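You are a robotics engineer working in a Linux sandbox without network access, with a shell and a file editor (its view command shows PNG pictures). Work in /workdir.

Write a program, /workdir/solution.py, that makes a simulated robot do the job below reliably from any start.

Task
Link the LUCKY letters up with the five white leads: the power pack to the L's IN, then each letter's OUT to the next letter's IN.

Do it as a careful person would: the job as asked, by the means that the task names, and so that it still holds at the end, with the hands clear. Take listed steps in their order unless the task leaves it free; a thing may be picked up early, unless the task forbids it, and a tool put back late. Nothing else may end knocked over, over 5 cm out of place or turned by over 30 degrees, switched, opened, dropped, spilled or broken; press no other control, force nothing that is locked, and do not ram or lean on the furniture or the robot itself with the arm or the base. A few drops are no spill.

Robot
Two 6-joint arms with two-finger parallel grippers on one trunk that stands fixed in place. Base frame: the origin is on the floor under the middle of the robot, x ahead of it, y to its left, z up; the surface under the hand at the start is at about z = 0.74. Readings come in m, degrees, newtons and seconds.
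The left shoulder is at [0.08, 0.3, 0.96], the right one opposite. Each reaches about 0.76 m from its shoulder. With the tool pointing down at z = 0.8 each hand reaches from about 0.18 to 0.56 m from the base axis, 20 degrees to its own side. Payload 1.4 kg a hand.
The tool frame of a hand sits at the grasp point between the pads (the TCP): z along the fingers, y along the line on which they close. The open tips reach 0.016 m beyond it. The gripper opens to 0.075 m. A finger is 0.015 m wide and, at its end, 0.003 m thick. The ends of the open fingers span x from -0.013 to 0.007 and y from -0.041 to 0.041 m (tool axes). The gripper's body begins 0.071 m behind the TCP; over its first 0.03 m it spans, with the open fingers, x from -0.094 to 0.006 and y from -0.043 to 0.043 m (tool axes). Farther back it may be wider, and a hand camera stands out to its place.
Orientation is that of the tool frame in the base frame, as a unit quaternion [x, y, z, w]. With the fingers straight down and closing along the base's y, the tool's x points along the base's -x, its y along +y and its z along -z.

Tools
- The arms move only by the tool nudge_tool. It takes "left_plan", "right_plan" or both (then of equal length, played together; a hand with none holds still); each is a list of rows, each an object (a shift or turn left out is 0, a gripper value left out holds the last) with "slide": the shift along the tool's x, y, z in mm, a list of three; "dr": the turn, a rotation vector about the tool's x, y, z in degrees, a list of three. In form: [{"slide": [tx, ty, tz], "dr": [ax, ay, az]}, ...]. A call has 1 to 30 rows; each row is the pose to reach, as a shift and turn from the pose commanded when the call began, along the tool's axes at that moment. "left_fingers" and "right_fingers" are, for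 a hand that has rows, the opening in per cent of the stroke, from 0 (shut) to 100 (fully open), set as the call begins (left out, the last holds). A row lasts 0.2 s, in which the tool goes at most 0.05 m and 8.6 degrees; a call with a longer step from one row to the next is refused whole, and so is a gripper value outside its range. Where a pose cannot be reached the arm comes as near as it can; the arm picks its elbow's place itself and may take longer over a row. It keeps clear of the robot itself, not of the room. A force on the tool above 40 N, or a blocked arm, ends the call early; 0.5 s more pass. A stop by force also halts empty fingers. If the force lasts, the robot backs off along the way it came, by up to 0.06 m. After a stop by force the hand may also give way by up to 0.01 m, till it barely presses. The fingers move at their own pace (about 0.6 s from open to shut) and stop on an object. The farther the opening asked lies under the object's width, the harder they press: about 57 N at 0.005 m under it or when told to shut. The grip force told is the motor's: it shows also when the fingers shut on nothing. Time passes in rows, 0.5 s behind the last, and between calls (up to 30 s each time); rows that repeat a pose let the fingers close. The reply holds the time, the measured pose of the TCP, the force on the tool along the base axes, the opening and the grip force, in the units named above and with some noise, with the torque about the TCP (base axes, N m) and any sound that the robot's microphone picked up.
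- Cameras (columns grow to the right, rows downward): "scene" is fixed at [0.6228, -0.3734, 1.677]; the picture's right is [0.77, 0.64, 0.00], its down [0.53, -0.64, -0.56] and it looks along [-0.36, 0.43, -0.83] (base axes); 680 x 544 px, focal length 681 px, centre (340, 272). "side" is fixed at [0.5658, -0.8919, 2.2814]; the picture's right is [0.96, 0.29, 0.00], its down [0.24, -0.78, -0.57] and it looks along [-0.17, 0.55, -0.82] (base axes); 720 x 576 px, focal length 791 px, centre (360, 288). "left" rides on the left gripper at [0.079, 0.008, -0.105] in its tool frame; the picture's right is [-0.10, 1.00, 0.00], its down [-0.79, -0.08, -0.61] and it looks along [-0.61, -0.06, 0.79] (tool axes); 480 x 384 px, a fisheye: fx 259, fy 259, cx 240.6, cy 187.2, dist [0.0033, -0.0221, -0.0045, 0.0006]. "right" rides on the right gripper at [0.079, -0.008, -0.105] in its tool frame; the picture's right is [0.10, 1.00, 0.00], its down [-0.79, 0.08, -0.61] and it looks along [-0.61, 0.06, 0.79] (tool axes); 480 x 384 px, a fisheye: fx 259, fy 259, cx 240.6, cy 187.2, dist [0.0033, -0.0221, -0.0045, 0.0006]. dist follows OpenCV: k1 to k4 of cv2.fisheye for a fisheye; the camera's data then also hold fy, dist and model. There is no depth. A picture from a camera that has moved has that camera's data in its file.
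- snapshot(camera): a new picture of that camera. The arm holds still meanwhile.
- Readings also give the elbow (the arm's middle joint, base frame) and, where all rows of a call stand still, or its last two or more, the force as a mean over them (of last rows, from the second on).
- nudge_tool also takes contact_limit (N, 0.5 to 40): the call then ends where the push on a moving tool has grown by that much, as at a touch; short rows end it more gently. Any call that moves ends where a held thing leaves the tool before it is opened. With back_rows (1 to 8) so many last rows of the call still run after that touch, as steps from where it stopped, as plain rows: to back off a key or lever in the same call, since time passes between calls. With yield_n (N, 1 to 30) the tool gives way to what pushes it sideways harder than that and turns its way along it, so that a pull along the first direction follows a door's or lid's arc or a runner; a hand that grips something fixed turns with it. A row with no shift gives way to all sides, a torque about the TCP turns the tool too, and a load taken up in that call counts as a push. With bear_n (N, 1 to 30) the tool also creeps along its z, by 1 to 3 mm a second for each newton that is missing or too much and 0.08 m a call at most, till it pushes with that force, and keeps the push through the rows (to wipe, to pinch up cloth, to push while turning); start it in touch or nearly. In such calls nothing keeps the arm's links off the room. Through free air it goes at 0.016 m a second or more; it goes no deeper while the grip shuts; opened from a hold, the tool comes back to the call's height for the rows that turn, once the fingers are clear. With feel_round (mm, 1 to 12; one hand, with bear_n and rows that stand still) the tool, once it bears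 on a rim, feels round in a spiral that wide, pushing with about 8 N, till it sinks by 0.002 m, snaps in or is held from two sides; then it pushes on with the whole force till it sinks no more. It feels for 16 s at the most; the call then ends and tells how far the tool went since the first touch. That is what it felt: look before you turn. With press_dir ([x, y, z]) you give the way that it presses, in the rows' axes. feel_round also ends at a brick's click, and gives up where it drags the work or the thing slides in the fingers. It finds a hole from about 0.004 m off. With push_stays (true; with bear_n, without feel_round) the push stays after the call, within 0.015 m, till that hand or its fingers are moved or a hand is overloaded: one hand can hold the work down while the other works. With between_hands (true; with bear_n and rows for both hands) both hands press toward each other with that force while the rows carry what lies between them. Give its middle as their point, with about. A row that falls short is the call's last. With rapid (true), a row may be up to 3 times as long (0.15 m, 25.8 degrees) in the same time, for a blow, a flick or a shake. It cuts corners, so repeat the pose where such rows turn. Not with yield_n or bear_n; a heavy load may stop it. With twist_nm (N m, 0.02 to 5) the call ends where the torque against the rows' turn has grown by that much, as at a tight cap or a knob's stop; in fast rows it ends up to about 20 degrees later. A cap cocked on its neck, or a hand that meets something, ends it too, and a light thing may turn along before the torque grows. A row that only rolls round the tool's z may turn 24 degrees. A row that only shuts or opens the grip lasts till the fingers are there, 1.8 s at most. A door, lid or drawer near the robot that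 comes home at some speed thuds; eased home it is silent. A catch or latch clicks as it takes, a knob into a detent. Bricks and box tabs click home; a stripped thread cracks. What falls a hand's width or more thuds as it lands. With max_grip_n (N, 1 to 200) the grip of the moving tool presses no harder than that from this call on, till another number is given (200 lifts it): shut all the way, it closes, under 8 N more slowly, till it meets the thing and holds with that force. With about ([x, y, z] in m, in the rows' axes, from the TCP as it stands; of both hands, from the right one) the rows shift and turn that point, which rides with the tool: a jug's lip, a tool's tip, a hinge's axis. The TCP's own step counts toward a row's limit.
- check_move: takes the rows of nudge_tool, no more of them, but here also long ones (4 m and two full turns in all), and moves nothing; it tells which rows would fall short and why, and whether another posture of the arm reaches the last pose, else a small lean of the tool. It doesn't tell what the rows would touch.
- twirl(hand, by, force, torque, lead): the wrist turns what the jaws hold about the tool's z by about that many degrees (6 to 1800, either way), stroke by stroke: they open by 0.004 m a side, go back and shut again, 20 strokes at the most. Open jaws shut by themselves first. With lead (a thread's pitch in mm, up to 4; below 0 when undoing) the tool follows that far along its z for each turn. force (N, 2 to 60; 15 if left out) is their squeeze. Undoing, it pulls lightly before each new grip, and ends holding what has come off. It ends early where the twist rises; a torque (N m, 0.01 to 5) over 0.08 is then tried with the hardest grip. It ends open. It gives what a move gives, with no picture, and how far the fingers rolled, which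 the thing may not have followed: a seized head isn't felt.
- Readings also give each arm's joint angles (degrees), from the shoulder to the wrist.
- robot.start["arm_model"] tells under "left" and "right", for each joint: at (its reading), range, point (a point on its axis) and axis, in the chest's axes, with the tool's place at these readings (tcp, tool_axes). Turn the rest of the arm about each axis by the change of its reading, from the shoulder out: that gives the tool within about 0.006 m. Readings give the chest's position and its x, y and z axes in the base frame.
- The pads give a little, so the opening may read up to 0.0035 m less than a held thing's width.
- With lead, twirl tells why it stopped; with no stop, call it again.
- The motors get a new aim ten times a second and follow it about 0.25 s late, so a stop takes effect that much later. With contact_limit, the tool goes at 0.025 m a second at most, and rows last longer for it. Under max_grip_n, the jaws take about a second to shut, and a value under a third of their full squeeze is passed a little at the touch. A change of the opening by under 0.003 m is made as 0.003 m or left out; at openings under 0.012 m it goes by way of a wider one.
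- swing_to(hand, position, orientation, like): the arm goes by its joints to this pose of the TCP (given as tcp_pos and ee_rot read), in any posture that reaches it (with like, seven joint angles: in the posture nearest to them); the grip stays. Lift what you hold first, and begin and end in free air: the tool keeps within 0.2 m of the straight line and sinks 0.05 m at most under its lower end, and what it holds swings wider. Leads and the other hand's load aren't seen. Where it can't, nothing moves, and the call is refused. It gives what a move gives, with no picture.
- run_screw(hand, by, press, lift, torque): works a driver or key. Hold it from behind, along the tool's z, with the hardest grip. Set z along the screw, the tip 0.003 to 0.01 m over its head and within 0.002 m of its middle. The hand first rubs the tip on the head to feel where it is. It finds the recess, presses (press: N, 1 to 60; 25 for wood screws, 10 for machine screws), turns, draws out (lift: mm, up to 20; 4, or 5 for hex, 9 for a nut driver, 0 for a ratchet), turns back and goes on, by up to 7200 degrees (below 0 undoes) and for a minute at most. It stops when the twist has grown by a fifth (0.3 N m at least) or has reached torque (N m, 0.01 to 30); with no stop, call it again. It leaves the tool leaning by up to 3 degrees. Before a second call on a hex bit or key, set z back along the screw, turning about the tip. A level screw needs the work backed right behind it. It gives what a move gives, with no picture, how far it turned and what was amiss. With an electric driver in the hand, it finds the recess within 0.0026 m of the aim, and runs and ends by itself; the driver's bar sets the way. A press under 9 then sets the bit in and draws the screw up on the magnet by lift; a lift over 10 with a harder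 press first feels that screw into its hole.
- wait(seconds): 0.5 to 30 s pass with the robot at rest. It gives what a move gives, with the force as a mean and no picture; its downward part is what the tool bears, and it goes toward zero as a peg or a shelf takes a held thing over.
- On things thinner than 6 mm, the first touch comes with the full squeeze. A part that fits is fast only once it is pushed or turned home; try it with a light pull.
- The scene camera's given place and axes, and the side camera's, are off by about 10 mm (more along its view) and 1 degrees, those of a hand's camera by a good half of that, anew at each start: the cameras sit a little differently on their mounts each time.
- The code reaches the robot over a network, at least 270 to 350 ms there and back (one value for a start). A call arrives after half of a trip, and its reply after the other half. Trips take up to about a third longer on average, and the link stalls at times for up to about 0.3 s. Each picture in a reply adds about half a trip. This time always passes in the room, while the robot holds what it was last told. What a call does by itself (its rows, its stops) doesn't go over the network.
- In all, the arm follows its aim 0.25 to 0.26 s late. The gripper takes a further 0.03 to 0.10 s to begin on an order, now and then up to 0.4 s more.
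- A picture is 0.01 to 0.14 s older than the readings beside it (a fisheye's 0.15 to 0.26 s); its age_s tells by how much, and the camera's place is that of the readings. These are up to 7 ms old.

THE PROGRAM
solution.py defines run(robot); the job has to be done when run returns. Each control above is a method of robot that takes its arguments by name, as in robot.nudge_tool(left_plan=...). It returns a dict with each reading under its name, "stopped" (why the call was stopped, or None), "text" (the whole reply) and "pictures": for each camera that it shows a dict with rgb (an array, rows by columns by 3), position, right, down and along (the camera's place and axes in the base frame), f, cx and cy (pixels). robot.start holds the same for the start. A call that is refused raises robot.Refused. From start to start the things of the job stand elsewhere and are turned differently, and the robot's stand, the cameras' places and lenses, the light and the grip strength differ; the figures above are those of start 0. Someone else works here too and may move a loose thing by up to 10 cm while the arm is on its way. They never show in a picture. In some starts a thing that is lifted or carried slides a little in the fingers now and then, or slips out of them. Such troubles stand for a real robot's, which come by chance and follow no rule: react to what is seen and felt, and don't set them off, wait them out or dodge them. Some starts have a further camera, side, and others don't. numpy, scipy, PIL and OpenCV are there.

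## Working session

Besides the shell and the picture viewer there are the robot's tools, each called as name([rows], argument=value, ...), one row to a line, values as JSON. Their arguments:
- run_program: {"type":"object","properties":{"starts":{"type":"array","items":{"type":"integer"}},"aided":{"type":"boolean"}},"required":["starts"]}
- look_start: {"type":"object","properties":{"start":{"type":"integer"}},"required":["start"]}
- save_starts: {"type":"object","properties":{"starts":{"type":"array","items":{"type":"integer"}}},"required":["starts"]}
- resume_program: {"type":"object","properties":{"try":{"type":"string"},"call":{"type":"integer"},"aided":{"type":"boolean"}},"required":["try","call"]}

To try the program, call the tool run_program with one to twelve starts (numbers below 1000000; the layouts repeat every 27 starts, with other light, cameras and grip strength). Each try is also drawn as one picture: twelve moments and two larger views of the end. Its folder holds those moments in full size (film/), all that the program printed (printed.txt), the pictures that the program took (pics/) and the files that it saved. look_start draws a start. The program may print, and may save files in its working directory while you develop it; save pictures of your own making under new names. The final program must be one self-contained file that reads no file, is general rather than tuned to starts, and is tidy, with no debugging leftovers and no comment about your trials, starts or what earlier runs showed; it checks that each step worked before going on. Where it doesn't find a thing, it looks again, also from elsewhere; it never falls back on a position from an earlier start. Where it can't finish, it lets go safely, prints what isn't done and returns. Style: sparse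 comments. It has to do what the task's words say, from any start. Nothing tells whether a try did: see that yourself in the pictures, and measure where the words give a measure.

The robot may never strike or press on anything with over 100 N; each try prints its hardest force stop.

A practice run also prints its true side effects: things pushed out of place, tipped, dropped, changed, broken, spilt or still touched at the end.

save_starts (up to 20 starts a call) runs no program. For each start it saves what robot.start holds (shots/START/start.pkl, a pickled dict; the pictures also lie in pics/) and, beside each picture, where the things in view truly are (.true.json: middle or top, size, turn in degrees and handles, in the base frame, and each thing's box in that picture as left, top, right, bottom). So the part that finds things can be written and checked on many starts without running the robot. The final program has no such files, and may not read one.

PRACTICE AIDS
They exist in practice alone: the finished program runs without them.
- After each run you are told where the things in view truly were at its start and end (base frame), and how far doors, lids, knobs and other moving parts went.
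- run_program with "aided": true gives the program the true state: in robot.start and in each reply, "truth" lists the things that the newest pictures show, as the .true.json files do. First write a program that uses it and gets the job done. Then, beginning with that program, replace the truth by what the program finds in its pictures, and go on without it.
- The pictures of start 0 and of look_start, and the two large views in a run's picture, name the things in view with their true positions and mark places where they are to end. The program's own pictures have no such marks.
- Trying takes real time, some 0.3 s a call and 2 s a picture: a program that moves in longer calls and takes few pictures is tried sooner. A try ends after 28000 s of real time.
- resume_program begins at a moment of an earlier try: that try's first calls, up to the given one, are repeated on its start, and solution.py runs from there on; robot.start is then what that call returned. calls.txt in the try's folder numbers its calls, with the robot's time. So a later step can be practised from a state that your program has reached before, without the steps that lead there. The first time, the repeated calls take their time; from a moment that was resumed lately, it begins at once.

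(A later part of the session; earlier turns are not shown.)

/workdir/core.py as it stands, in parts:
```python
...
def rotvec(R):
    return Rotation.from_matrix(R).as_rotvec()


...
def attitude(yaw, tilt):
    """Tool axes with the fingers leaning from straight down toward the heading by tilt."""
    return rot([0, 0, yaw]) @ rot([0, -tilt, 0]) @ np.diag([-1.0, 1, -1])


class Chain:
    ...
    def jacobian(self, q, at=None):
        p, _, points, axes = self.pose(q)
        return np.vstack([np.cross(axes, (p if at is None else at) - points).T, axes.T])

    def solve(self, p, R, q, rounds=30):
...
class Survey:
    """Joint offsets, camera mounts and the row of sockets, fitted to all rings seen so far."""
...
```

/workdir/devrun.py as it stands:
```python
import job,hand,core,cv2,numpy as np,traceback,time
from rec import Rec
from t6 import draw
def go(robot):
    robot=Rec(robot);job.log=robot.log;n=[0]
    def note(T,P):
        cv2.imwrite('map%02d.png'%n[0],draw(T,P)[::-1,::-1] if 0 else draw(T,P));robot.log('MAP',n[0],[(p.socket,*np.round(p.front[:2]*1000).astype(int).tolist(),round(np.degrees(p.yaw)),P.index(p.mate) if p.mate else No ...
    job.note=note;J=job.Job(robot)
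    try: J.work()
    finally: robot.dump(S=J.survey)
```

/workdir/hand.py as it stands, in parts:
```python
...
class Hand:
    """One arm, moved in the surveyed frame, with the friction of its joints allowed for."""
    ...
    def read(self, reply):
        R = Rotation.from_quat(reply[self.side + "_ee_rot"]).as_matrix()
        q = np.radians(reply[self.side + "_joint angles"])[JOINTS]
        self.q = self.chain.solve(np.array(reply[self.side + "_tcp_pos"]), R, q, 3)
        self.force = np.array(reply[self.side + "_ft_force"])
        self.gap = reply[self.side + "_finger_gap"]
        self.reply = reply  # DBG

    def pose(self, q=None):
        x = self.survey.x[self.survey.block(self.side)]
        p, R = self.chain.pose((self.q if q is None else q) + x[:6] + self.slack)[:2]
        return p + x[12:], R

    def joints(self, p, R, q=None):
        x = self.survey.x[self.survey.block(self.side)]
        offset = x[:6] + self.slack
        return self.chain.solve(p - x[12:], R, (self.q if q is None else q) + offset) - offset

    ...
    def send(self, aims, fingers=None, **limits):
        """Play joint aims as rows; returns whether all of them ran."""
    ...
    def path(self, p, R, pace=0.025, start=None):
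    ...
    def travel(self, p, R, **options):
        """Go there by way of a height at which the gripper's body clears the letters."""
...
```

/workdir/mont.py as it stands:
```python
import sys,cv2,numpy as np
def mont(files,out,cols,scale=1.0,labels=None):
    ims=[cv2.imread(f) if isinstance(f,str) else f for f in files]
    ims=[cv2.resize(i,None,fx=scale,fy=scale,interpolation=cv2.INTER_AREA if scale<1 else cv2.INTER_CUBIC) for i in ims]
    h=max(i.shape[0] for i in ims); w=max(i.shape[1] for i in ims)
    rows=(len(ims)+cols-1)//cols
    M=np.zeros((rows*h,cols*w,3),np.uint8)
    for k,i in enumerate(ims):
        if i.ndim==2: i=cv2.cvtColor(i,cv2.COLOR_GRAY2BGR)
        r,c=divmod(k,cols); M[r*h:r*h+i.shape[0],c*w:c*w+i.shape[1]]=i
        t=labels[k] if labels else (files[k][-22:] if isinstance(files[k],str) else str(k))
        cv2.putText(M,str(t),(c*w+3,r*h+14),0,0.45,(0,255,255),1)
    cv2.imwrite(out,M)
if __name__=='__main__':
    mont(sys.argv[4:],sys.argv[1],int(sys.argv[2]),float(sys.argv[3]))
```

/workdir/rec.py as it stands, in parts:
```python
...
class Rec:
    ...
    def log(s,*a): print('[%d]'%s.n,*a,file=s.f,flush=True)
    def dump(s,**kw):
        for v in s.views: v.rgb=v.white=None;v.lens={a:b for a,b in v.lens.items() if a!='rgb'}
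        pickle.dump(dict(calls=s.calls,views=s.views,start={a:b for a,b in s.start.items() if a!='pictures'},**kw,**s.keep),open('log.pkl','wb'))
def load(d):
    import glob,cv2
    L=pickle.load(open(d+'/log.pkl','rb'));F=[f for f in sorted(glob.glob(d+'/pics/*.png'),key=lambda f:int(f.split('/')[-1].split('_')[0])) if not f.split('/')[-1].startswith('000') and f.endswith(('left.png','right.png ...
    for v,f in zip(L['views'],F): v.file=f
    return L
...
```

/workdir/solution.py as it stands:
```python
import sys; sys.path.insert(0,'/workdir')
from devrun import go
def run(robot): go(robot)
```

```bash
cd /workdir && python3 -c "
import rec,numpy as np
L=rec.load('runs/010_start0')
C=L['calls']
print(len(C))
for i in range(len(C)-14,len(C)):
    k,kw,r=C[i]
    if k=='nudge_tool': print(i+1,k,len(kw.get('left_plan',[])),r['text'][:420].replace('\n',' | '))
v=L['views'][60]
print(v.truth)
print(L['start']['arm_model']['left'])
"
```

```text
556
543 nudge_tool 1 time: 613.1 | left_tcp_pos: [0.2992, 0.0344, 0.8554] | left_ee_rot: [0.034, 0.92, -0.053, 0.388] | left_ft_force: [-0.9, 1.5, 3.4] | left_wrist_torque: [0.06, 0.09, -0.02] | left_finger_gap: 0.023 | left_gripper_force: 0.1 | left_joint angles: [58.3, 6.7, 0.0, 136.1, 2.6, 122.6, 43.8] | left_elbow: [0.087, 0.257, 1.2219] | left hand out of reach, approached as far as the arm can: row 1 (row 1: the arm would meet the robot's body; shor
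545 nudge_tool 15 time: 617.0 | left_tcp_pos: [0.2825, 0.036, 0.8559] | left_ee_rot: [0.049, 0.92, -0.059, 0.385] | left_ft_force: [-1.0, -1.1, 3.3] | left_wrist_torque: [-0.03, 0.12, -0.02] | left_finger_gap: 0.023 | left_gripper_force: 0.1 | left_joint angles: [60.6, 4.3, 0.0, 138.5, 3.1, 122.7, 44.2] | left_elbow: [0.0799, 0.265, 1.2229] | left hand out of reach, approached as far as the arm can: row 13 (row 13: the arm would meet the robot's body; 
546 nudge_tool 1 time: 618.1 | left_tcp_pos: [0.2862, 0.0377, 0.8527] | left_ee_rot: [0.044, 0.92, -0.057, 0.386] | left_ft_force: [-1.5, 1.5, 2.0] | left_wrist_torque: [0.02, 0.06, -0.02] | left_finger_gap: 0.023 | left_gripper_force: 0.1 | left_joint angles: [59.9, 5.1, 0.0, 138.6, 2.1, 122.7, 44.1] | left_elbow: [0.0822, 0.2618, 1.2232] | left hand out of reach, approached as far as the arm can: row 1 (row 1: the arm would meet the robot's body; sh
547 nudge_tool 1 time: 619.1 | left_tcp_pos: [0.2864, 0.0374, 0.8528] | left_ee_rot: [0.043, 0.92, -0.057, 0.386] | left_ft_force: [-1.2, 1.1, 2.2] | left_wrist_torque: [0.05, 0.06, 0.02] | left_finger_gap: 0.023 | left_gripper_force: 0.0 | left_joint angles: [59.9, 5.1, 0.0, 138.6, 2.0, 122.7, 44.1] | left_elbow: [0.0822, 0.2618, 1.2232] | left hand out of reach, approached as far as the arm can: row 1 (row 1: the arm would meet the robot's body; sho
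548 nudge_tool 1 time: 620.2 | left_tcp_pos: [0.2864, 0.0375, 0.8528] | left_ee_rot: [0.043, 0.92, -0.057, 0.386] | left_ft_force: [-2.0, 1.4, 1.2] | left_wrist_torque: [0.01, 0.12, -0.02] | left_finger_gap: 0.023 | left_gripper_force: 0.1 | left_joint angles: [59.9, 5.1, 0.0, 138.6, 2.0, 122.7, 44.1] | left_elbow: [0.0822, 0.2618, 1.2232] | left hand out of reach, approached as far as the arm can: row 1 (row 1: the arm would meet the robot's body; sh
549 nudge_tool 3 time: 621.2 | left_tcp_pos: [0.2865, 0.0375, 0.8528] | left_ee_rot: [0.043, 0.92, -0.057, 0.386] | left_ft_force: [-2.6, 1.2, 2.2] | left_wrist_torque: [0.02, 0.07, -0.01] | left_finger_gap: 0.023 | left_gripper_force: 0.1 | left_joint angles: [59.9, 5.2, 0.0, 138.6, 2.0, 122.7, 44.1] | left_elbow: [0.0822, 0.2618, 1.2232] | left hand out of reach, approached as far as the arm can: row 1 (row 1: the arm would meet the robot's body; sh
550 nudge_tool 2 time: 622.3 | left_tcp_pos: [0.2866, 0.0375, 0.8528] | left_ee_rot: [0.043, 0.92, -0.057, 0.386] | left_ft_force: [-2.7, 2.0, 1.8] | left_wrist_torque: [0.06, 0.08, 0.01] | left_finger_gap: 0.023 | left_gripper_force: 0.2 | left_joint angles: [59.9, 5.2, 0.0, 138.6, 2.0, 122.7, 44.1] | left_elbow: [0.0822, 0.2618, 1.2232] | left hand out of reach, approached as far as the arm can: row 1 (row 1: the arm would meet the robot's body; sho
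551 nudge_tool 2 time: 623.3 | left_tcp_pos: [0.2866, 0.0375, 0.8528] | left_ee_rot: [0.043, 0.92, -0.057, 0.386] | left_ft_force: [-2.8, 2.2, 1.7] | left_wrist_torque: [0.04, 0.05, -0.01] | left_finger_gap: 0.023 | left_gripper_force: 0.1 | left_joint angles: [59.9, 5.2, 0.0, 138.6, 2.0, 122.7, 44.1] | left_elbow: [0.0822, 0.2618, 1.2232] | left hand out of reach, approached as far as the arm can: row 1 (row 1: the arm would meet the robot's body; sh
552 nudge_tool 2 time: 624.4 | left_tcp_pos: [0.2867, 0.0375, 0.8528] | left_ee_rot: [0.043, 0.92, -0.057, 0.386] | left_ft_force: [-1.6, 1.0, 1.8] | left_wrist_torque: [0.02, 0.07, 0.0] | left_finger_gap: 0.023 | left_gripper_force: 0.1 | left_joint angles: [59.9, 5.2, 0.0, 138.6, 2.0, 122.7, 44.1] | left_elbow: [0.0822, 0.2618, 1.2232] | left hand out of reach, approached as far as the arm can: row 1 (row 1: the arm would meet the robot's body; shor
553 nudge_tool 2 time: 625.6 | left_tcp_pos: [0.2544, 0.0954, 0.8627] | left_ee_rot: [0.033, 0.916, -0.059, 0.395] | left_ft_force: [0.0, -2.2, -0.3] | left_wrist_torque: [-0.09, 0.0, -0.09] | left_finger_gap: 0.023 | left_gripper_force: 0.1 | left_joint angles: [60.2, -11.9, 0.0, 152.0, 5.0, 123.9, 45.1] | left_elbow: [0.0429, 0.3298, 1.2179] | right_tcp_pos: [0.3093, -0.3076, 0.9075] | right_ee_rot: [-0.055, 0.998, -0.012, 0.025] | right_ft_force: [-0.7
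554 nudge_tool 3 time: 626.8 | left_tcp_pos: [0.2196, 0.1466, 0.8665] | left_ee_rot: [0.026, 0.917, -0.063, 0.394] | left_ft_force: [2.7, -1.8, 1.9] | left_wrist_torque: [-0.06, 0.02, -0.07] | left_finger_gap: 0.023 | left_gripper_force: 0.1 | left_joint angles: [61.8, -31.9, 0.0, 161.7, 16.2, 124.7, 47.6] | left_elbow: [0.003, 0.405, 1.184] | left hand out of reach, approached as far as the arm can: row 2 (row 2: the arm would meet the robot's body; 
556 nudge_tool 2 time: 628.8 | left_tcp_pos: [0.219, 0.1474, 0.8658] | left_ee_rot: [0.022, 0.917, -0.061, 0.392] | left_ft_force: [2.3, -0.7, 0.7] | left_mean force: [2.57, 0.0, 0.83] | left_wrist_torque: [-0.06, 0.08, -0.05] | left_finger_gap: 0.0 | left_gripper_force: 43.7 | left_joint angles: [61.8, -31.9, 0.0, 161.8, 16.6, 124.7, 48.2] | left_elbow: [0.003, 0.405, 1.184] | right_tcp_pos: [0.3092, -0.3076, 0.9075] | right_ee_rot: [-0.055, 0.998, -0.01
[{'name': 'link lead', 'centre': [0.377, 0.316, 0.754], 'corners': [[0.336, 0.337, 0.746], [0.338, 0.298, 0.744], [0.433, 0.272, 0.765], [0.44, 0.355, 0.767]], 'top_z': 0.767}, {'name': 'barrel plug', 'centre': [0.461, 0.355, 0.767], 'size': [0.012, 0.012, 0.046], 'yaw': -90.0, 'tilt': 88, 'foot_top_z': [0.759, 0.774]}, {'name': 'barrel plug', 'centre': [0.455, 0.272, 0.765], 'size': [0.012, 0.012, 0.046], 'yaw': -89.0, 'tilt': 91, 'foot_top_z': [0.758, 0.773]}, {'name': 'link lead', 'centre': [0.292, 0.221, 0.743], 'corners': [[0.256, 0.255, 0.742], [0.245, 0.226, 0.742], [0.34, 0.176, 0.746], [0.358, 0.22, 0.746]], 'top_z': 0.746}, {'name': 'barrel plug', 'centre': [0.377, 0.212, 0.746], 'size': [0.012, 0.012, 0.046], 'yaw': -112.0, 'tilt': 90, 'foot_top_z': [0.74, 0.752]}, {'name': 'barrel plug', 'centre': [0.36, 0.168, 0.746], 'size': [0.012, 0.012, 0.046], 'yaw': -112.0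, 'tilt': 90, 'foot_top_z': [0.74, 0.752]}, {'name': 'link lead', 'centre': [0.24, 0.073, 0.743], 'corners': [[0.197, 0.096, 0.742], [0.193, 0.065, 0.742], [0.298, 0.043, 0.746], [0.304, 0.09, 0.746]], 'top_z': 0.746}, {'name': 'barrel plug', 'centre': [0.325, 0.088, 0.746], 'size': [0.012, 0.012, 0.046], 'yaw': -96.0, 'tilt': 90, 'foot_top_z': [0.74, 0.752]}, {'name': 'barrel plug', 'centre': [0.32, 0.04, 0.746], 'size': [0.012, 0.012, 0.046], 'yaw': -96.0, 'tilt': 90, 'foot_top_z': [0.74, 0.752]}, {'name': 'link lead', 'centre': [0.254, -0.11, 0.743], 'corners': [[0.294, -0.057, 0.746], [0.206, -0.119, 0.742], [0.223, -0.145, 0.742], [0.319, -0.098, 0.746]], 'top_z': 0.746}, {'name': 'barrel plug', 'centre': [0.312, -0.046, 0.746], 'size': [0.012, 0.012, 0.046], 'yaw': -58.0, 'tilt': 90, 'foot_top_z': [0.74, 0.752]}, {'name': 'barrel plug', 'centre': [0.337, -0.086, 0.746], 'size': [0.012, 0.012, 0.046], 'yaw': -58.0, 'tilt': 90, 'foot_top_z': [0.74, 0.752]}, {'name': 'link lead', 'centre': [0.249, -0.217, 0.743], 'corners': [[0.299, -0.175, 0.746], [0.2, -0.215, 0.742], [0.21, -0.244, 0.742], [0.315, -0.221, 0.746]], 'top_z': 0.746}, {'name': 'barrel plug', 'centre': [0.32, -0.169, 0.746], 'size': [0.012, 0.012, 0.046], 'yaw': -72.0, 'tilt': 90, 'foot_top_z': [0.74, 0.752]}, {'name': 'barrel plug', 'centre': [0.335, -0.214, 0.746], 'size': [0.012, 0.012, 0.046], 'yaw': -72.0, 'tilt': 90, 'foot_top_z': [0.74, 0.752]}, {'name': 'peg board', 'centre': [0.375, -0.475, 0.856], 'size': [0.26, 0.216, 0.012], 'yaw': 0.0, 'tilt': 90, 'foot_top_z': [0.748, 0.964]}]
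{'at': [0.13, 26.84, 0.0, 93.54, 59.58, 90.56, -0.57], 'range': [[-148.0, 173.0], [-88.0, 118.0], [0.0, 0.0], [2.0, 175.0], [-88.0, 88.0], [2.0, 178.0], [-118.0, 118.0]], 'point': [[0.06, 0.3, -0.0409], [0.08, 0.2999, 0.0], [0.08, 0.2999, 0.0], [0.1992, 0.2997, 0.2356], [0.4409, 0.2991, 0.1634], [0.4804, 0.299, 0.0895], [0.441, 0.2995, 0.0541]], 'axis': [[0.0, 0.0, -1.0], [0.0023, 1.0, 0.0], [0.0, 0.0, 0.0], [0.0023, 1.0, 0.0], [0.0023, 1.0, 0.0], [1.0, -0.0023, 0.0008], [-0.0008, -0.0098, 1.0]], 'slides': [False, False, False, False, False, False, False], 'tcp': [0.3971, 0.3013, -0.0769], 'tool_axes': [[-0.9999, 0.0122, -0.0007], [0.0121, 0.9999, 0.0098], [0.0008, 0.0098, -1.0]]}
```

```bash
cd /workdir && grep -c "feel_round\|bear_n" runs/*/calls.txt runs/*/solution.py exp.py; head -c 600 runs/010_start0/calls.txt; echo; cat exp.py | head -60; python3 -c "
import rec,numpy as np
L=rec.load('runs/010_start0')
C=L['calls']
for i in range(536,546):
    k,kw,r=C[i]
    t=r.get('text','')
    if 'reach' in t: print(i+1,t[t.find('left hand out'):][:700],'\n',[k for k in r])
"
```

```text
runs/003_start0/calls.txt:0
runs/004_start0/calls.txt:0
runs/005_start0/calls.txt:0
runs/006_start0/calls.txt:0
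runs/006_start1/calls.txt:0
runs/006_start2/calls.txt:0
runs/006_start3/calls.txt:0
runs/006_start7/calls.txt:0
runs/006_start9/calls.txt:0
runs/007_start0/calls.txt:0
runs/008_start0/calls.txt:0
runs/009_start0/calls.txt:0
runs/010_start0/calls.txt:0
runs/003_start0/solution.py:0
runs/004_start0/solution.py:0
runs/005_start0/solution.py:0
runs/006_start0/solution.py:0
runs/006_start1/solution.py:0
runs/006_start2/solution.py:0
runs/006_start3/solution.py:0
runs/006_start7/solution.py:0
runs/006_start9/solution.py:0
runs/007_start0/solution.py:0
runs/008_start0/solution.py:0
runs/009_start0/solution.py:0
runs/010_start0/solution.py:0
exp.py:0
1 1.9 s nudge_tool
2 2.3 s snapshot
3 4.9 s nudge_tool
4 5.3 s snapshot
5 7.9 s nudge_tool
6 8.2 s snapshot
7 11.3 s nudge_tool
8 11.6 s snapshot
9 15.2 s nudge_tool
10 15.6 s snapshot
11 19.2 s nudge_tool
12 19.6 s snapshot
13 22.6 s nudge_tool
14 22.9 s snapshot
15 26.2 s nudge_tool
16 26.5 s snapshot
17 28.4 s nudge_tool
18 30.4 s nudge_tool
19 30.8 s snapshot
20 33.4 s nudge_tool
21 33.8 s snapshot
22 36.4 s nudge_tool
23 36.7 s snapshot
24 39.8 s nudge_tool
25 40.1 s snapshot
26 43.7 s nudge_tool
27 44.1 s snapshot
28 47.7 s nudge_tool
29 48.0 s snapshot
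30 51.1 s nudge_tool
31 51.4 s sna
from hand import *
rad=np.radians
TILT=rad(46)
def calibrate(robot,S,H):
    for h in H:
        V=[]
        for x,y,z,yaw,tilt in[(.32,.30,.87,0,-10),(.30,.15,.87,0,-10),(.30,.02,.86,-15,5),(.33,-.05,.84,-20,38),(.31,.10,.84,25,30),(.36,.20,.83,-20,38),(.33,.28,.83,10,35),(.30,.32,.88,0,0)]:
            h.move([x,y*h.sign,z],attitude(rad(yaw*h.sign),rad(tilt)),hold=3,fingers=100);V.append(h.look())
        S.views+=V;S.tips[h.side]=V[0],find_fingertips(V)
    robot.log('row',S.find_row(),S.trials,S.x[30:]*1000)
    for h in H: robot.log(np.degrees(S.x[S.block(h.side)][:9]),S.x[S.block(h.side)][9:]*1000)
def top(robot,h,y,x=.33):
    h.move([x,y,.88],attitude(0,rad(-12)),hold=3,fingers=0);v=h.look();return Top(v,h.survey.x[30])
def err(h,p,R):
    a,B=h.pose();return np.r_[(a-p)*1000,np.degrees(rotvec(B@R.T))]
def grasp(robot,h,f,a,back=.017,high=.015,touch=False):
    for k in range(2):
        R=attitude(np.arctan2(a[1],a[0]),TILT);p=f-a*(back+.0065);p[2]=TABLE+high
        h.move(p+UP*(.05,.022)[k],R,hold=2,fingers=42);v=h.look()
        f,a,q=fit_plug(v,f,a,LYING);robot.log('hover',f*1000,a,q,len(v.rings),err(h,p,R))
    R=attitude(np.arctan2(a[1],a[0]),TILT);p=f-a*(back+.0065);p[2]=TABLE+high
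    h.move(p+UP*.006,R,pace=.01);robot.log('down',err(h,p,R),h.force)
    for k in range(4):
        h.step(p,R);e=err(h,p,R);robot.log('step',e,h.force)
        if abs(e[2])<1 and abs(e[:2]).max()<2: break
    if touch:
        for k in range(5):
            p=p-UP*.001;h.step(p,R);h.look();robot.log('touch',p[2]*1000,err(h,p,R),h.force)
        p=h.pose()[0];h.send([h.q]*2)
    v=h.look();f,a,q=fit_plug(v,f,a,LYING,(3,2,1.5));robot.log('at',f*1000,q,err(h,p,R),(f-v.tcp)@v.axes*1000)
    h.grip(0);robot.log('shut',h.gap,err(h,p,R))
    lf,la=(f-v.tcp)@v.axes,a@v.axes;lf[1]=0;la[1]=0;la=unit(la)
    lf,la=inhand(robot,h,h.look(),lf,la)
    h.move(p+UP*.025,R,pace=.01,hold=2)
    return inhand(robot,h,h.look(),lf,la)
def inhand(robot,h,v,lf,la):
    fr=np.array([la,[0,1,0],np.cross(la,[0,1,0])]).T
    f,a,q=fit_plug(v,v.tcp+v.axes@lf,v.axes@la,np.array([.0001,.002,.002,.001,.04,.01]),(4,2,1.5),v.axes@fr,True)
    lf,la=(f-v.tcp)@v.axes,a@v.axes;robot.log('inhand',lf*1000,np.degrees([np.arctan2(la[0],la[2]),la[1]]),'%.2f'%q,h.gap,len(v.rings))
    return lf,la
def target(S,k,lf,la,out):
    R=attitude(S.yaw,0)@rot([0,np.pi/2+np.arctan2(la[0],la[2]),0]).T
    R=attitude(S.yaw,np.pi/2+np.arctan2(la[0],la[2]))
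    return S.sockets()[k]-S.inward*out-R@lf,R
def miss(h,k,lf,la):
    p,R=h.pose();return (p+R@(lf+la*PIN)-h.survey.sockets()[k])*1000,np.degrees(R@la)[1:]
def truth(robot):
    t=robot.last.get('truth') or [];t=t['things'] if isinstance(t,dict) else t
    return [(np.array(x['centre'])*1000,x['yaw'],x['tilt']) for x in t if x['name']=='barrel plug']
537 left hand out of reach, approached as far as the arm can: row 10 (row 10: the arm would meet the robot's body; short by 0.005 m and 1.0 degrees)
right_tcp_pos: [0.3092, -0.3076, 0.9075]
right_ee_rot: [-0.055, 0.998, -0.012, 0.025]
right_ft_force: [1.0, -0.5, -0.4]
right_wrist_torque: [-0.03, 0.01, -0.02]
right_finger_gap: 0.075
right_gripper_force: 0.1
right_joint angles: [0.1, 4.2, 0.0, 116.6, 56.3, 91.1, -6.2]
right_elbow: [0.0988, -0.2999, 1.223]
left joints allow a turn about the tool's z of: [150.0, -70.0]
chest position: [-0.0, 0.0002, 0.9602]
chest axes: [[1.0, 0.0, 0.0], [0.0, 1.0, 0.0], [0.0, 0.0, 1.0]]
stops so far: 1 
 ['stopped', 'text', 'time', 'left_tcp_pos', 'left_ee_rot', 'left_ft_force', 'left_wrist_torque', 'left_finger_gap', 'left_gripper_force', 'left_joint angles', 'left_elbow', 'left hand out of reach, approached as far as the arm can', 'right_tcp_pos', 'right_ee_rot', 'right_ft_force', 'right_wrist_torque', 'right_finger_gap', 'right_gripper_force', 'right_joint angles', 'right_elbow', "left joints allow a turn about the tool's z of", 'chest position', 'chest axes', 'stops so far', 'truth']
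538 left hand out of reach, approached as far as the arm can: row 1 (row 1: the arm would meet the robot's body; short by 0.017 m and 1.0 degrees)
right_tcp_pos: [0.3092, -0.3076, 0.9075]
right_ee_rot: [-0.055, 0.998, -0.012, 0.025]
right_ft_force: [-0.3, 0.4, 0.1]
right_wrist_torque: [-0.01, 0.01, -0.03]
right_finger_gap: 0.075
right_gripper_force: 0.0
right_joint angles: [0.1, 4.2, 0.0, 116.6, 56.3, 91.1, -6.2]
right_elbow: [0.0988, -0.2999, 1.223]
left joints allow a turn about the tool's z of: [150.0, -70.0]
chest position: [-0.0, 0.0002, 0.9602]
chest axes: [[1.0, 0.0, 0.0], [0.0, 1.0, 0.0], [0.0, 0.0, 1.0]]
stops so far: 1 
 ['stopped', 'text', 'time', 'left_tcp_pos', 'left_ee_rot', 'left_ft_force', 'left_wrist_torque', 'left_finger_gap', 'left_gripper_force', 'left_joint angles', 'left_elbow', 'left hand out of reach, approached as far as the arm can', 'right_tcp_pos', 'right_ee_rot', 'right_ft_force', 'right_wrist_torque', 'right_finger_gap', 'right_gripper_force', 'right_joint angles', 'right_elbow', "left joints allow a turn about the tool's z of", 'chest position', 'chest axes', 'stops so far', 'truth']
540 left hand out of reach, approached as far as the arm can: row 7 (row 7: the arm would meet the robot's body; short by 0.005 m and 0.0 degrees)
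right_tcp_pos: [0.3092, -0.3076, 0.9075]
right_ee_rot: [-0.055, 0.998, -0.012, 0.025]
right_ft_force: [-0.4, -0.5, -1.1]
right_wrist_torque: [0.02, -0.01, 0.05]
right_finger_gap: 0.075
right_gripper_force: 0.0
right_joint angles: [0.1, 4.2, 0.0, 116.6, 56.3, 91.1, -6.2]
right_elbow: [0.0988, -0.2999, 1.223]
left joints allow a turn about the tool's z of: [150.0, -70.0]
chest position: [-0.0, 0.0002, 0.9602]
chest axes: [[1.0, 0.0, 0.0], [0.0, 1.0, 0.0], [0.0, 0.0, 1.0]]
stops so far: 1 
 ['stopped', 'text', 'time', 'left_tcp_pos', 'left_ee_rot', 'left_ft_force', 'left_wrist_torque', 'left_finger_gap', 'left_gripper_force', 'left_joint angles', 'left_elbow', 'left hand out of reach, approached as far as the arm can', 'right_tcp_pos', 'right_ee_rot', 'right_ft_force', 'right_wrist_torque', 'right_finger_gap', 'right_gripper_force', 'right_joint angles', 'right_elbow', "left joints allow a turn about the tool's z of", 'chest position', 'chest axes', 'stops so far', 'truth']
541 left hand out of reach, approached as far as the arm can: row 1 (row 1: the arm would meet the robot's body; short by 0.008 m and 1.0 degrees)
right_tcp_pos: [0.3092, -0.3076, 0.9075]
right_ee_rot: [-0.055, 0.998, -0.012, 0.025]
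right_ft_force: [0.2, 0.0, 0.5]
right_wrist_torque: [-0.03, 0.0, -0.01]
right_finger_gap: 0.075
right_gripper_force: 0.1
right_joint angles: [0.1, 4.2, 0.0, 116.6, 56.3, 91.1, -6.2]
right_elbow: [0.0988, -0.2999, 1.223]
left joints allow a turn about the tool's z of: [150.0, -70.0]
chest position: [-0.0, 0.0002, 0.9602]
chest axes: [[1.0, 0.0, 0.0], [0.0, 1.0, 0.0], [0.0, 0.0, 1.0]]
stops so far: 1 
 ['stopped', 'text', 'time', 'left_tcp_pos', 'left_ee_rot', 'left_ft_force', 'left_wrist_torque', 'left_finger_gap', 'left_gripper_force', 'left_joint angles', 'left_elbow', 'left hand out of reach, approached as far as the arm can', 'right_tcp_pos', 'right_ee_rot', 'right_ft_force', 'right_wrist_torque', 'right_finger_gap', 'right_gripper_force', 'right_joint angles', 'right_elbow', "left joints allow a turn about the tool's z of", 'chest position', 'chest axes', 'stops so far', 'truth']
542 left hand out of reach, approached as far as the arm can: row 1 (row 1: the arm would meet the robot's body; short by 0.004 m and 0.0 degrees)
right_tcp_pos: [0.3092, -0.3076, 0.9075]
right_ee_rot: [-0.055, 0.998, -0.012, 0.025]
right_ft_force: [0.0, -0.1, 0.5]
right_wrist_torque: [0.02, 0.03, 0.01]
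right_finger_gap: 0.075
right_gripper_force: 0.0
right_joint angles: [0.1, 4.2, 0.0, 116.6, 56.3, 91.1, -6.2]
right_elbow: [0.0988, -0.2999, 1.223]
left joints allow a turn about the tool's z of: [150.0, -70.0]
chest position: [-0.0, 0.0002, 0.9602]
chest axes: [[1.0, 0.0, 0.0], [0.0, 1.0, 0.0], [0.0, 0.0, 1.0]]
stops so far: 1 
 ['stopped', 'text', 'time', 'left_tcp_pos', 'left_ee_rot', 'left_ft_force', 'left_wrist_torque', 'left_finger_gap', 'left_gripper_force', 'left_joint angles', 'left_elbow', 'left hand out of reach, approached as far as the arm can', 'right_tcp_pos', 'right_ee_rot', 'right_ft_force', 'right_wrist_torque', 'right_finger_gap', 'right_gripper_force', 'right_joint angles', 'right_elbow', "left joints allow a turn about the tool's z of", 'chest position', 'chest axes', 'stops so far', 'truth']
543 left hand out of reach, approached as far as the arm can: row 1 (row 1: the arm would meet the robot's body; short by 0.007 m and 1.0 degrees)
right_tcp_pos: [0.3092, -0.3076, 0.9075]
right_ee_rot: [-0.055, 0.998, -0.012, 0.025]
right_ft_force: [-1.4, -0.2, -0.1]
right_wrist_torque: [-0.02, -0.01, 0.02]
right_finger_gap: 0.075
right_gripper_force: 0.2
right_joint angles: [0.1, 4.2, 0.0, 116.6, 56.3, 91.1, -6.2]
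right_elbow: [0.0988, -0.2999, 1.223]
left joints allow a turn about the tool's z of: [150.0, -70.0]
chest position: [-0.0, 0.0002, 0.9602]
chest axes: [[1.0, 0.0, 0.0], [0.0, 1.0, 0.0], [0.0, 0.0, 1.0]]
stops so far: 1 
 ['stopped', 'text', 'time', 'left_tcp_pos', 'left_ee_rot', 'left_ft_force', 'left_wrist_torque', 'left_finger_gap', 'left_gripper_force', 'left_joint angles', 'left_elbow', 'left hand out of reach, approached as far as the arm can', 'right_tcp_pos', 'right_ee_rot', 'right_ft_force', 'right_wrist_torque', 'right_finger_gap', 'right_gripper_force', 'right_joint angles', 'right_elbow', "left joints allow a turn about the tool's z of", 'chest position', 'chest axes', 'stops so far', 'truth']
545 left hand out of reach, approached as far as the arm can: row 13 (row 13: the arm would meet the robot's body; short by 0.006 m and 0.0 degrees)
right_tcp_pos: [0.3092, -0.3076, 0.9075]
right_ee_rot: [-0.055, 0.998, -0.012, 0.025]
right_ft_force: [-0.3, 0.2, -0.1]
right_wrist_torque: [0.02, 0.02, 0.01]
right_finger_gap: 0.075
right_gripper_force: 0.0
right_joint angles: [0.1, 4.2, 0.0, 116.6, 56.3, 91.1, -6.2]
right_elbow: [0.0988, -0.2999, 1.223]
left joints allow a turn about the tool's z of: [120.0, -70.0]
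chest position: [-0.0, 0.0002, 0.9602]
chest axes: [[1.0, 0.0, 0.0], [0.0, 1.0, 0.0], [0.0, 0.0, 1.0]]
stops so far: 1 
 ['stopped', 'text', 'time', 'left_tcp_pos', 'left_ee_rot', 'left_ft_force', 'left_wrist_torque', 'left_finger_gap', 'left_gripper_force', 'left_joint angles', 'left_elbow', 'left hand out of reach, approached as far as the arm can', 'right_tcp_pos', 'right_ee_rot', 'right_ft_force', 'right_wrist_torque', 'right_finger_gap', 'right_gripper_force', 'right_joint angles', 'right_elbow', "left joints allow a turn about the tool's z of", 'chest position', 'chest axes', 'stops so far', 'truth']
546 left hand out of reach, approached as far as the arm can: row 1 (row 1: the arm would meet the robot's body; short by 0.028 m and 3.0 degrees)
right_tcp_pos: [0.3092, -0.3076, 0.9075]
right_ee_rot: [-0.055, 0.998, -0.012, 0.025]
right_ft_force: [0.4, -0.1, -0.3]
right_wrist_torque: [0.0, 0.0, 0.02]
right_finger_gap: 0.075
right_gripper_force: 0.0
right_joint angles: [0.1, 4.2, 0.0, 116.6, 56.3, 91.1, -6.2]
right_elbow: [0.0988, -0.2999, 1.223]
left joints allow a turn about the tool's z of: [0.0, -70.0]
chest position: [-0.0, 0.0002, 0.9602]
chest axes: [[1.0, 0.0, 0.0], [0.0, 1.0, 0.0], [0.0, 0.0, 1.0]]
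stops so far: 1 
 ['stopped', 'text', 'time', 'left_tcp_pos', 'left_ee_rot', 'left_ft_force', 'left_wrist_torque', 'left_finger_gap', 'left_gripper_force', 'left_joint angles', 'left_elbow', 'left hand out of reach, approached as far as the arm can', 'right_tcp_pos', 'right_ee_rot', 'right_ft_force', 'right_wrist_torque', 'right_finger_gap', 'right_gripper_force', 'right_joint angles', 'right_elbow', "left joints allow a turn about the tool's z of", 'chest position', 'chest axes', 'stops so far', 'truth']
```

```bash
cd /workdir && ls runs/010_start0/pics | sed -n '20,40p' | tr '\n' ' '; ls runs/010_start0/film; python3 mont.py v/a.png 2 1 runs/010_start0/pics/068_left.png runs/010_start0/pics/089_left.png runs/010_start0/pics/048_left.png runs/010_start0/pics/042_left.png 2>&1 | tail -1
```

```text
015_left.png 017_left.json 017_left.png 020_left.json 020_left.png 023_right.json 023_right.png 026_right.json 026_right.png 028_right.json 028_right.png 031_right.json 031_right.png 033_right.json 033_right.png 036_right.json 036_right.png 038_right.json 038_right.png 041_right.json 041_right.png 00_0s.png
01_26s.png
02_66s.png
03_90s.png
04_113s.png
05_144s.png
06_203s.png
07_252s.png
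08_317s.png
09_394s.png
10_541s.png
11_629s.png
```

```bash
cd /workdir && cat > e1.py <<'E'
from hand import *
import pickle
def go(robot):
    S=Survey();h=Hand(robot,'left',S);S.x[:]=0
    p0,R0=h.chain.pose(h.q)[:2]
    def row(p,R): return {"slide": (R0.T @ (p - p0) * 1000).tolist(), "dr": np.degrees(rotvec(R0.T @ R)).tolist()}
    out=[];first=True
    for tilt in (46,30,15):
      for yaw in (-60,-30,0,30,60):
        for y in (-0.12,0.0,0.12,0.24,0.36):
            R=attitude(np.radians(yaw),np.radians(tilt))
            xs=np.arange(0.44,0.215,-0.008)
            rows=[row(np.array([0.44,y,0.86]),R)]+[row(np.array([x,y,0.7535]),R) for x in xs]
            try: r=robot.check_move(left_plan=rows)
            except robot.Refused as e: print('ref',e);continue
            if first and 'short' in r['text']: print(r['text'][:1500]);print(list(r));first=False
            out.append((tilt,yaw,y,xs,r['text']))
    pickle.dump(out,open('reach.pkl','wb'))
E
cat > solution.py <<'E'
import sys; sys.path.insert(0,'/workdir')
from e1 import go
def run(robot): go(robot)
E
```

```text
(no output)
```

run_program(starts=[0], aided=true)

```text
start 0: the program ran to its end; ended at 26 s after 75 calls; force stops 0; side effects: none; picture: runs/011_start0/film.png
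truly, at the start (base frame, m): link lead middle [0.304, 0.309, 0.743]; barrel plug middle [0.384, 0.342, 0.746], turned -83.0 degrees; barrel plug middle [0.389, 0.294, 0.746], turned -83.0 degrees; link lead middle [0.292, 0.221, 0.743]; barrel plug middle [0.377, 0.212, 0.746], turned -112.0 degrees; barrel plug middle [0.36, 0.168, 0.746], turned -112.0 degrees; link lead middle [0.24, 0.073, 0.743]; barrel plug middle [0.325, 0.088, 0.746], turned -96.0 degrees; barrel plug middle [0.32, 0.04, 0.746], turned -96.0 degrees; link lead middle [0.254, -0.11, 0.743]; barrel plug middle [0.312, -0.046, 0.746], turned -58.0 degrees; barrel plug middle [0.337, -0.086, 0.746], turned -58.0 degrees; link lead middle [0.249, -0.217, 0.743]; barrel plug middle [0.32, -0.169, 0.746], turned -72.0 degrees; barrel plug middle [0.335, -0.214, 0.746], turned -72.0 degrees; peg board middle [0.375, -0.475, 0.856], turned 0.0 degrees
truly, at the end (base frame, m): link lead middle [0.304, 0.309, 0.743]; barrel plug middle [0.384, 0.342, 0.746], turned -83.0 degrees; barrel plug middle [0.389, 0.294, 0.746], turned -83.0 degrees; link lead middle [0.292, 0.221, 0.743]; barrel plug middle [0.377, 0.212, 0.746], turned -112.0 degrees; barrel plug middle [0.36, 0.168, 0.746], turned -112.0 degrees; link lead middle [0.24, 0.073, 0.743]; barrel plug middle [0.325, 0.088, 0.746], turned -96.0 degrees; barrel plug middle [0.32, 0.04, 0.746], turned -96.0 degrees; link lead middle [0.254, -0.11, 0.743]; barrel plug middle [0.312, -0.046, 0.746], turned -58.0 degrees; barrel plug middle [0.337, -0.086, 0.746], turned -58.0 degrees; link lead middle [0.249, -0.217, 0.743]; barrel plug middle [0.32, -0.169, 0.746], turned -72.0 degrees; barrel plug middle [0.335, -0.214, 0.746], turned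 -72.0 degrees; peg board middle [0.375, -0.475, 0.856], turned 0.0 degrees
left hand would fall short: row 27, 28, 29, 30 (row 27: the arm would meet the robot's body; short by 0.003 m and 0.0 degrees; no clear posture reaches the last pose from here)
['stopped', 'text', 'left hand would fall short', 'truth', 'pictures']
```

```bash
cd /workdir && python3 -c "
import pickle,re,numpy as np
O=pickle.load(open('runs/011_start0/reach.pkl','rb'))
last=None
for tilt,yaw,y,xs,t in O:
    if (tilt,yaw)!=last: print();print('tilt',tilt,'yaw %3d'%yaw,end=': ');last=(tilt,yaw)
    m=re.search(r'short: row ([\d, ]+)\(row \d+: ([^;]*);',t)
    if not m: print('%-22s'%'ok',end='');continue
    rows=[int(a) for a in m.group(1).replace(' ','').split(',') if a]
    r=[a for a in rows if a>1]
    print('%-22s'%('%s %s %s'%('R1' if 1 in rows else '', '%.3f(%d)'%(xs[r[0]-2],len(r)) if r else '-',m.group(2)[-6:])),end='')
"; python3 - <<'E'
import pickle
O=pickle.load(open('/workdir/runs/011_start0/reach.pkl','rb'))
import re
print(set(re.sub(r'[\d.]+','#',t)[-160:] for *_,t in O))
E
```

```text
tilt 46 yaw -60:  0.240(4) s body       0.240(4) s body       0.240(4) s body       0.240(4) s body       0.240(4) s body      
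tilt 46 yaw -30:  0.272(8) s body       0.272(8) s body       0.272(8) s body       0.280(9) ulder)       0.272(8) s body      
tilt 46 yaw   0:  0.296(11) s body      0.296(11) s body      0.296(11) s body      0.296(11) s body      0.296(11) s body     
tilt 46 yaw  30: R1 0.440(16) osture    0.280(9) s body       0.280(9) s body       0.280(9) s body       0.280(9) ulder)      
tilt 46 yaw  60: R1 0.440(29) ulder)   R1 0.440(25) ulder)    0.304(12) ulder)      0.240(4) s body       0.240(4) s body      
tilt 30 yaw -60:  0.232(3) s body       0.232(3) s body       0.232(3) s body       0.232(3) s body       0.232(3) s body      
tilt 30 yaw -30:  0.288(10) s body      0.288(10) s body      0.288(10) s body      0.288(10) s body      0.280(9) s body      
tilt 30 yaw   0:  0.312(13) s body      0.312(13) s body      0.304(12) s body      0.304(12) s body      0.304(12) s body     
tilt 30 yaw  30: R1 0.440(15) ulder)    0.296(11) s body      0.296(11) s body      0.296(11) s body      0.296(11) s body     
tilt 30 yaw  60: R1 0.440(29) ulder)    0.312(13) ulder)      0.248(5) s body       0.248(5) s body       0.248(5) s body      
tilt 15 yaw -60: R1 0.440(4) osture     0.224(2) s body       0.224(2) s body       0.224(2) s body       0.224(2) s body      
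tilt 15 yaw -30: R1 0.440(11) osture    0.272(8) s body       0.272(8) s body       0.272(8) s body       0.272(8) s body      
tilt 15 yaw   0: R1 0.440(14) osture    0.288(10) s body      0.288(10) s body      0.288(10) s body      0.288(10) s body     
tilt 15 yaw  30: R1 0.440(14) ulder)    0.280(9) s body       0.280(9) s body       0.280(9) s body       0.280(9) s body      
tilt 15 yaw  60: R1 0.440(21) ulder)    0.248(5) ulder)       0.240(4) s body       0.240(4) s body       0.240(4) s body      {"ow #, #, #, #, #, #, #, #, #, #, #, # (row #: the arm would meet the robot's body; short by # m and # degrees; no clear posture reaches the last pose from here)", "bot's body; short by # m and # degrees; no clear posture reaches the last pose from here; it does with the tool turned by [#, #, #] degrees about the base axes)", 'is posture; short by # m and # degrees; no clear posture reaches the last pose from here; it does with the tool turned by [#, #, #] degrees about the base axes)', "hand would fall short: row #, #, #, # (row #: the arm would meet the robot's body; short by # m and # degrees; no clear posture reaches the last pose from here)", "ot's body; short by # m and # degrees; no clear posture reaches the last pose from here; it does with the tool turned by [-#, #, #] degrees about the base axes)", " short: row #, #, #, #, #, #, #, #, # (row #: the arm would meet the robot's body; short by # m and # degrees; no clear posture reaches the last pose from here)", " #, #, #, #, #, #, #, #, # (row #: the arm can't take that pose from this posture; short by # m and # degrees; no clear posture reaches the last pose from here)", "t's body; short by # m and # degrees; no clear posture reaches the last pose from here; it does with the tool turned by [-#, #, -#] degrees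 about the base axes)", ': row #, #, #, #, #, #, #, #, # (row #: joint # at its end (# is at the shoulder); short by # m and # degrees; no clear posture reaches the last pose from here)', '#, #, #, #, #, #, #, #, #, #, # (row #: joint # at its end (# is at the shoulder); short by # m and # degrees; no clear posture reaches the last pose from here)', ": row #, #, #, #, #, #, #, #, #, #, # (row #: the arm would meet the robot's body; short by # m and # degrees; no clear posture reaches the last pose from here)", 's posture; short by # m and # degrees; no clear posture reaches the last pose from here; it does with the tool turned by [#, #, -#] degrees about the base axes)', ' posture; short by # m and # degrees; no clear posture reaches the last pose from here; it does with the tool turned by [-#, #, -#] degrees about the base axes)', "ort: row #, #, #, #, #, #, #, #, #, # (row #: the arm would meet the robot's body; short by # m and # degrees; no clear posture reaches the last pose from here)", "ot's body; short by # m and # degrees; no clear posture reaches the last pose from here; it does with the tool turned by [#, #, -#] degrees about the base axes)", "#, #, #, #, #, #, #, #, #, #, #, #, # (row #: the arm would meet the robot's body; short by # m and # degrees; no clear posture reaches the last pose from here)", 'shoulder); short by # m and # degrees; no clear posture reaches the last pose from here; it does with the tool turned by [-#, #, #] degrees about the base axes)', "all short: row #, #, #, #, #, #, #, # (row #: the arm would meet the robot's body; short by # m and # degrees; no clear posture reaches the last pose from here)"}
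```

View /workdir/runs/010_start0/film/11_629s.png

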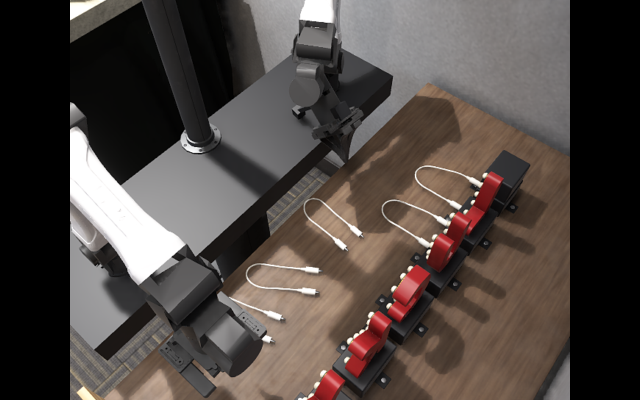

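```bash
cd /workdir && cat > e1.py <<'E'
from hand import *
import pickle,re
from rec import Rec
def go(robot):
    robot=Rec(robot);log=robot.log
    S=Survey();h=Hand(robot,'left',S);S.x[:]=0
    p0,R0=h.chain.pose(h.q)[:2]
    def row(p,R): return {"slide": (R0.T @ (p - p0) * 1000).tolist(), "dr": np.degrees(rotvec(R0.T @ R)).tolist()}
    for tilt,yaw in ((46,0),(46,35),(20,0),(0,0),(-15,0),(0,60),(0,-60)):
        line=[]
        for z in (0.7535,0.78,0.81,0.84,0.87,0.90):
            R=attitude(np.radians(yaw),np.radians(tilt));y=.15
            xs=np.arange(0.36,0.19,-0.006)
            rows=[row(np.array([0.36,y,0.88]),R)]+[row(np.array([x,y,z]),R) for x in xs]
            t=robot.check_move(left_plan=rows)['text']
            m=re.search(r'short: row (\d+)[\d, ]*\(row \d+: ([^;]*);',t)
            if m:
                x=xs[int(m.group(1))-2];cam=np.array([x,y,z])+R@[.079,.008,-.105]
                line.append('%.3f cam(%.3f,%.3f)%s'%(x,cam[0],cam[2],m.group(2)[-3:]))
            else: line.append('ok')
        log(tilt,yaw,*line)
    rng=np.random.default_rng(0);TIP=np.array([-.014,0,.026])
    for y,x in ((.275,.445),(.02,.445),(.15,.495)):
        R=attitude(0,np.radians(46));p=np.array([x,y,.80])
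        h.travel(p,R,fingers=15)
        for n,settle in ((8,2),(16,2),(4,1)):
            corr=np.zeros(6);E=[]
            for k in range(6):
                goal=p+(rng.normal(size=3)*.001 if k>2 else 0)
                q=h.joints(goal,R);slide=np.linalg.solve(h.chain.jacobian(q),[1,0,0,0,0,0]);s=np.sign(slide)
                D=slide*.010+s*np.radians(.3);f=s*h.FRICTION;a=q+corr
                aims=[a-D-f]*3+[a-D,a-D+f]+[a+f-D*(1-t)**1.5 for t in np.arange(1,n+1)/n]+[a+f]*settle
                h.send(aims)
                pp,RR=h.pose();e=(pp+RR@TIP-goal-R@TIP)*1000
                log(y,n,k,'tip',e,'dq',np.degrees(h.q-q),'s',s.astype(int) if k==0 else '')
                if k>=1: corr+=(q-h.q)*(1 if k==1 else .5)
            for k in range(3):
                a=a+slide*.003;goal=goal+[.003,0,0]
                h.send([a+f-slide*.002,a+f-slide*.001,a+f,a+f]);pp,RR=h.pose();log('   on',(pp+RR@TIP-goal-R@TIP)*1000)
    h.travel(np.array([.35,.2,.88]),R)
    for k in range(2):
        p=np.array([.33+.03*k,.22,.89]);r=robot.swing_to(hand='left',position=p.tolist(),orientation=Rotation.from_matrix(R).as_quat().tolist());h.read(r);log('swing',(h.pose()[0]-p)*1000,np.degrees(h.joints(p,R)-h.q))
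    robot.dump()
E
```

```text
(no output)
```

run_program(starts=[0], aided=true)

```text
start 0: the program ran to its end; ended at 252 s after 135 calls; force stops 28, the hardest at 65 N; side effects: none; picture: runs/012_start0/film.png
truly, at the start (base frame, m): link lead middle [0.304, 0.309, 0.743]; barrel plug middle [0.384, 0.342, 0.746], turned -83.0 degrees; barrel plug middle [0.389, 0.294, 0.746], turned -83.0 degrees; link lead middle [0.292, 0.221, 0.743]; barrel plug middle [0.377, 0.212, 0.746], turned -112.0 degrees; barrel plug middle [0.36, 0.168, 0.746], turned -112.0 degrees; link lead middle [0.24, 0.073, 0.743]; barrel plug middle [0.325, 0.088, 0.746], turned -96.0 degrees; barrel plug middle [0.32, 0.04, 0.746], turned -96.0 degrees; link lead middle [0.254, -0.11, 0.743]; barrel plug middle [0.312, -0.046, 0.746], turned -58.0 degrees; barrel plug middle [0.337, -0.086, 0.746], turned -58.0 degrees; link lead middle [0.249, -0.217, 0.743]; barrel plug middle [0.32, -0.169, 0.746], turned -72.0 degrees; barrel plug middle [0.335, -0.214, 0.746], turned -72.0 degrees; peg board middle [0.375, -0.475, 0.856], turned 0.0 degrees
truly, at the end (base frame, m): link lead middle [0.304, 0.309, 0.743]; barrel plug middle [0.384, 0.342, 0.746], turned -83.0 degrees; barrel plug middle [0.389, 0.294, 0.746], turned -83.0 degrees; link lead middle [0.292, 0.221, 0.743]; barrel plug middle [0.377, 0.212, 0.746], turned -112.0 degrees; barrel plug middle [0.36, 0.168, 0.746], turned -112.0 degrees; link lead middle [0.24, 0.073, 0.743]; barrel plug middle [0.325, 0.088, 0.746], turned -96.0 degrees; barrel plug middle [0.32, 0.04, 0.746], turned -96.0 degrees; link lead middle [0.254, -0.11, 0.743]; barrel plug middle [0.312, -0.046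, 0.746], turned -58.0 degrees; barrel plug middle [0.337, -0.086, 0.746], turned -58.0 degrees; link lead middle [0.249, -0.217, 0.743]; barrel plug middle [0.32, -0.169, 0.746], turned -72.0 degrees; barrel plug middle [0.335, -0.214, 0.746], turned -72.0 degrees; peg board middle [0.375, -0.475, 0.856], turned 0.0 degrees
```

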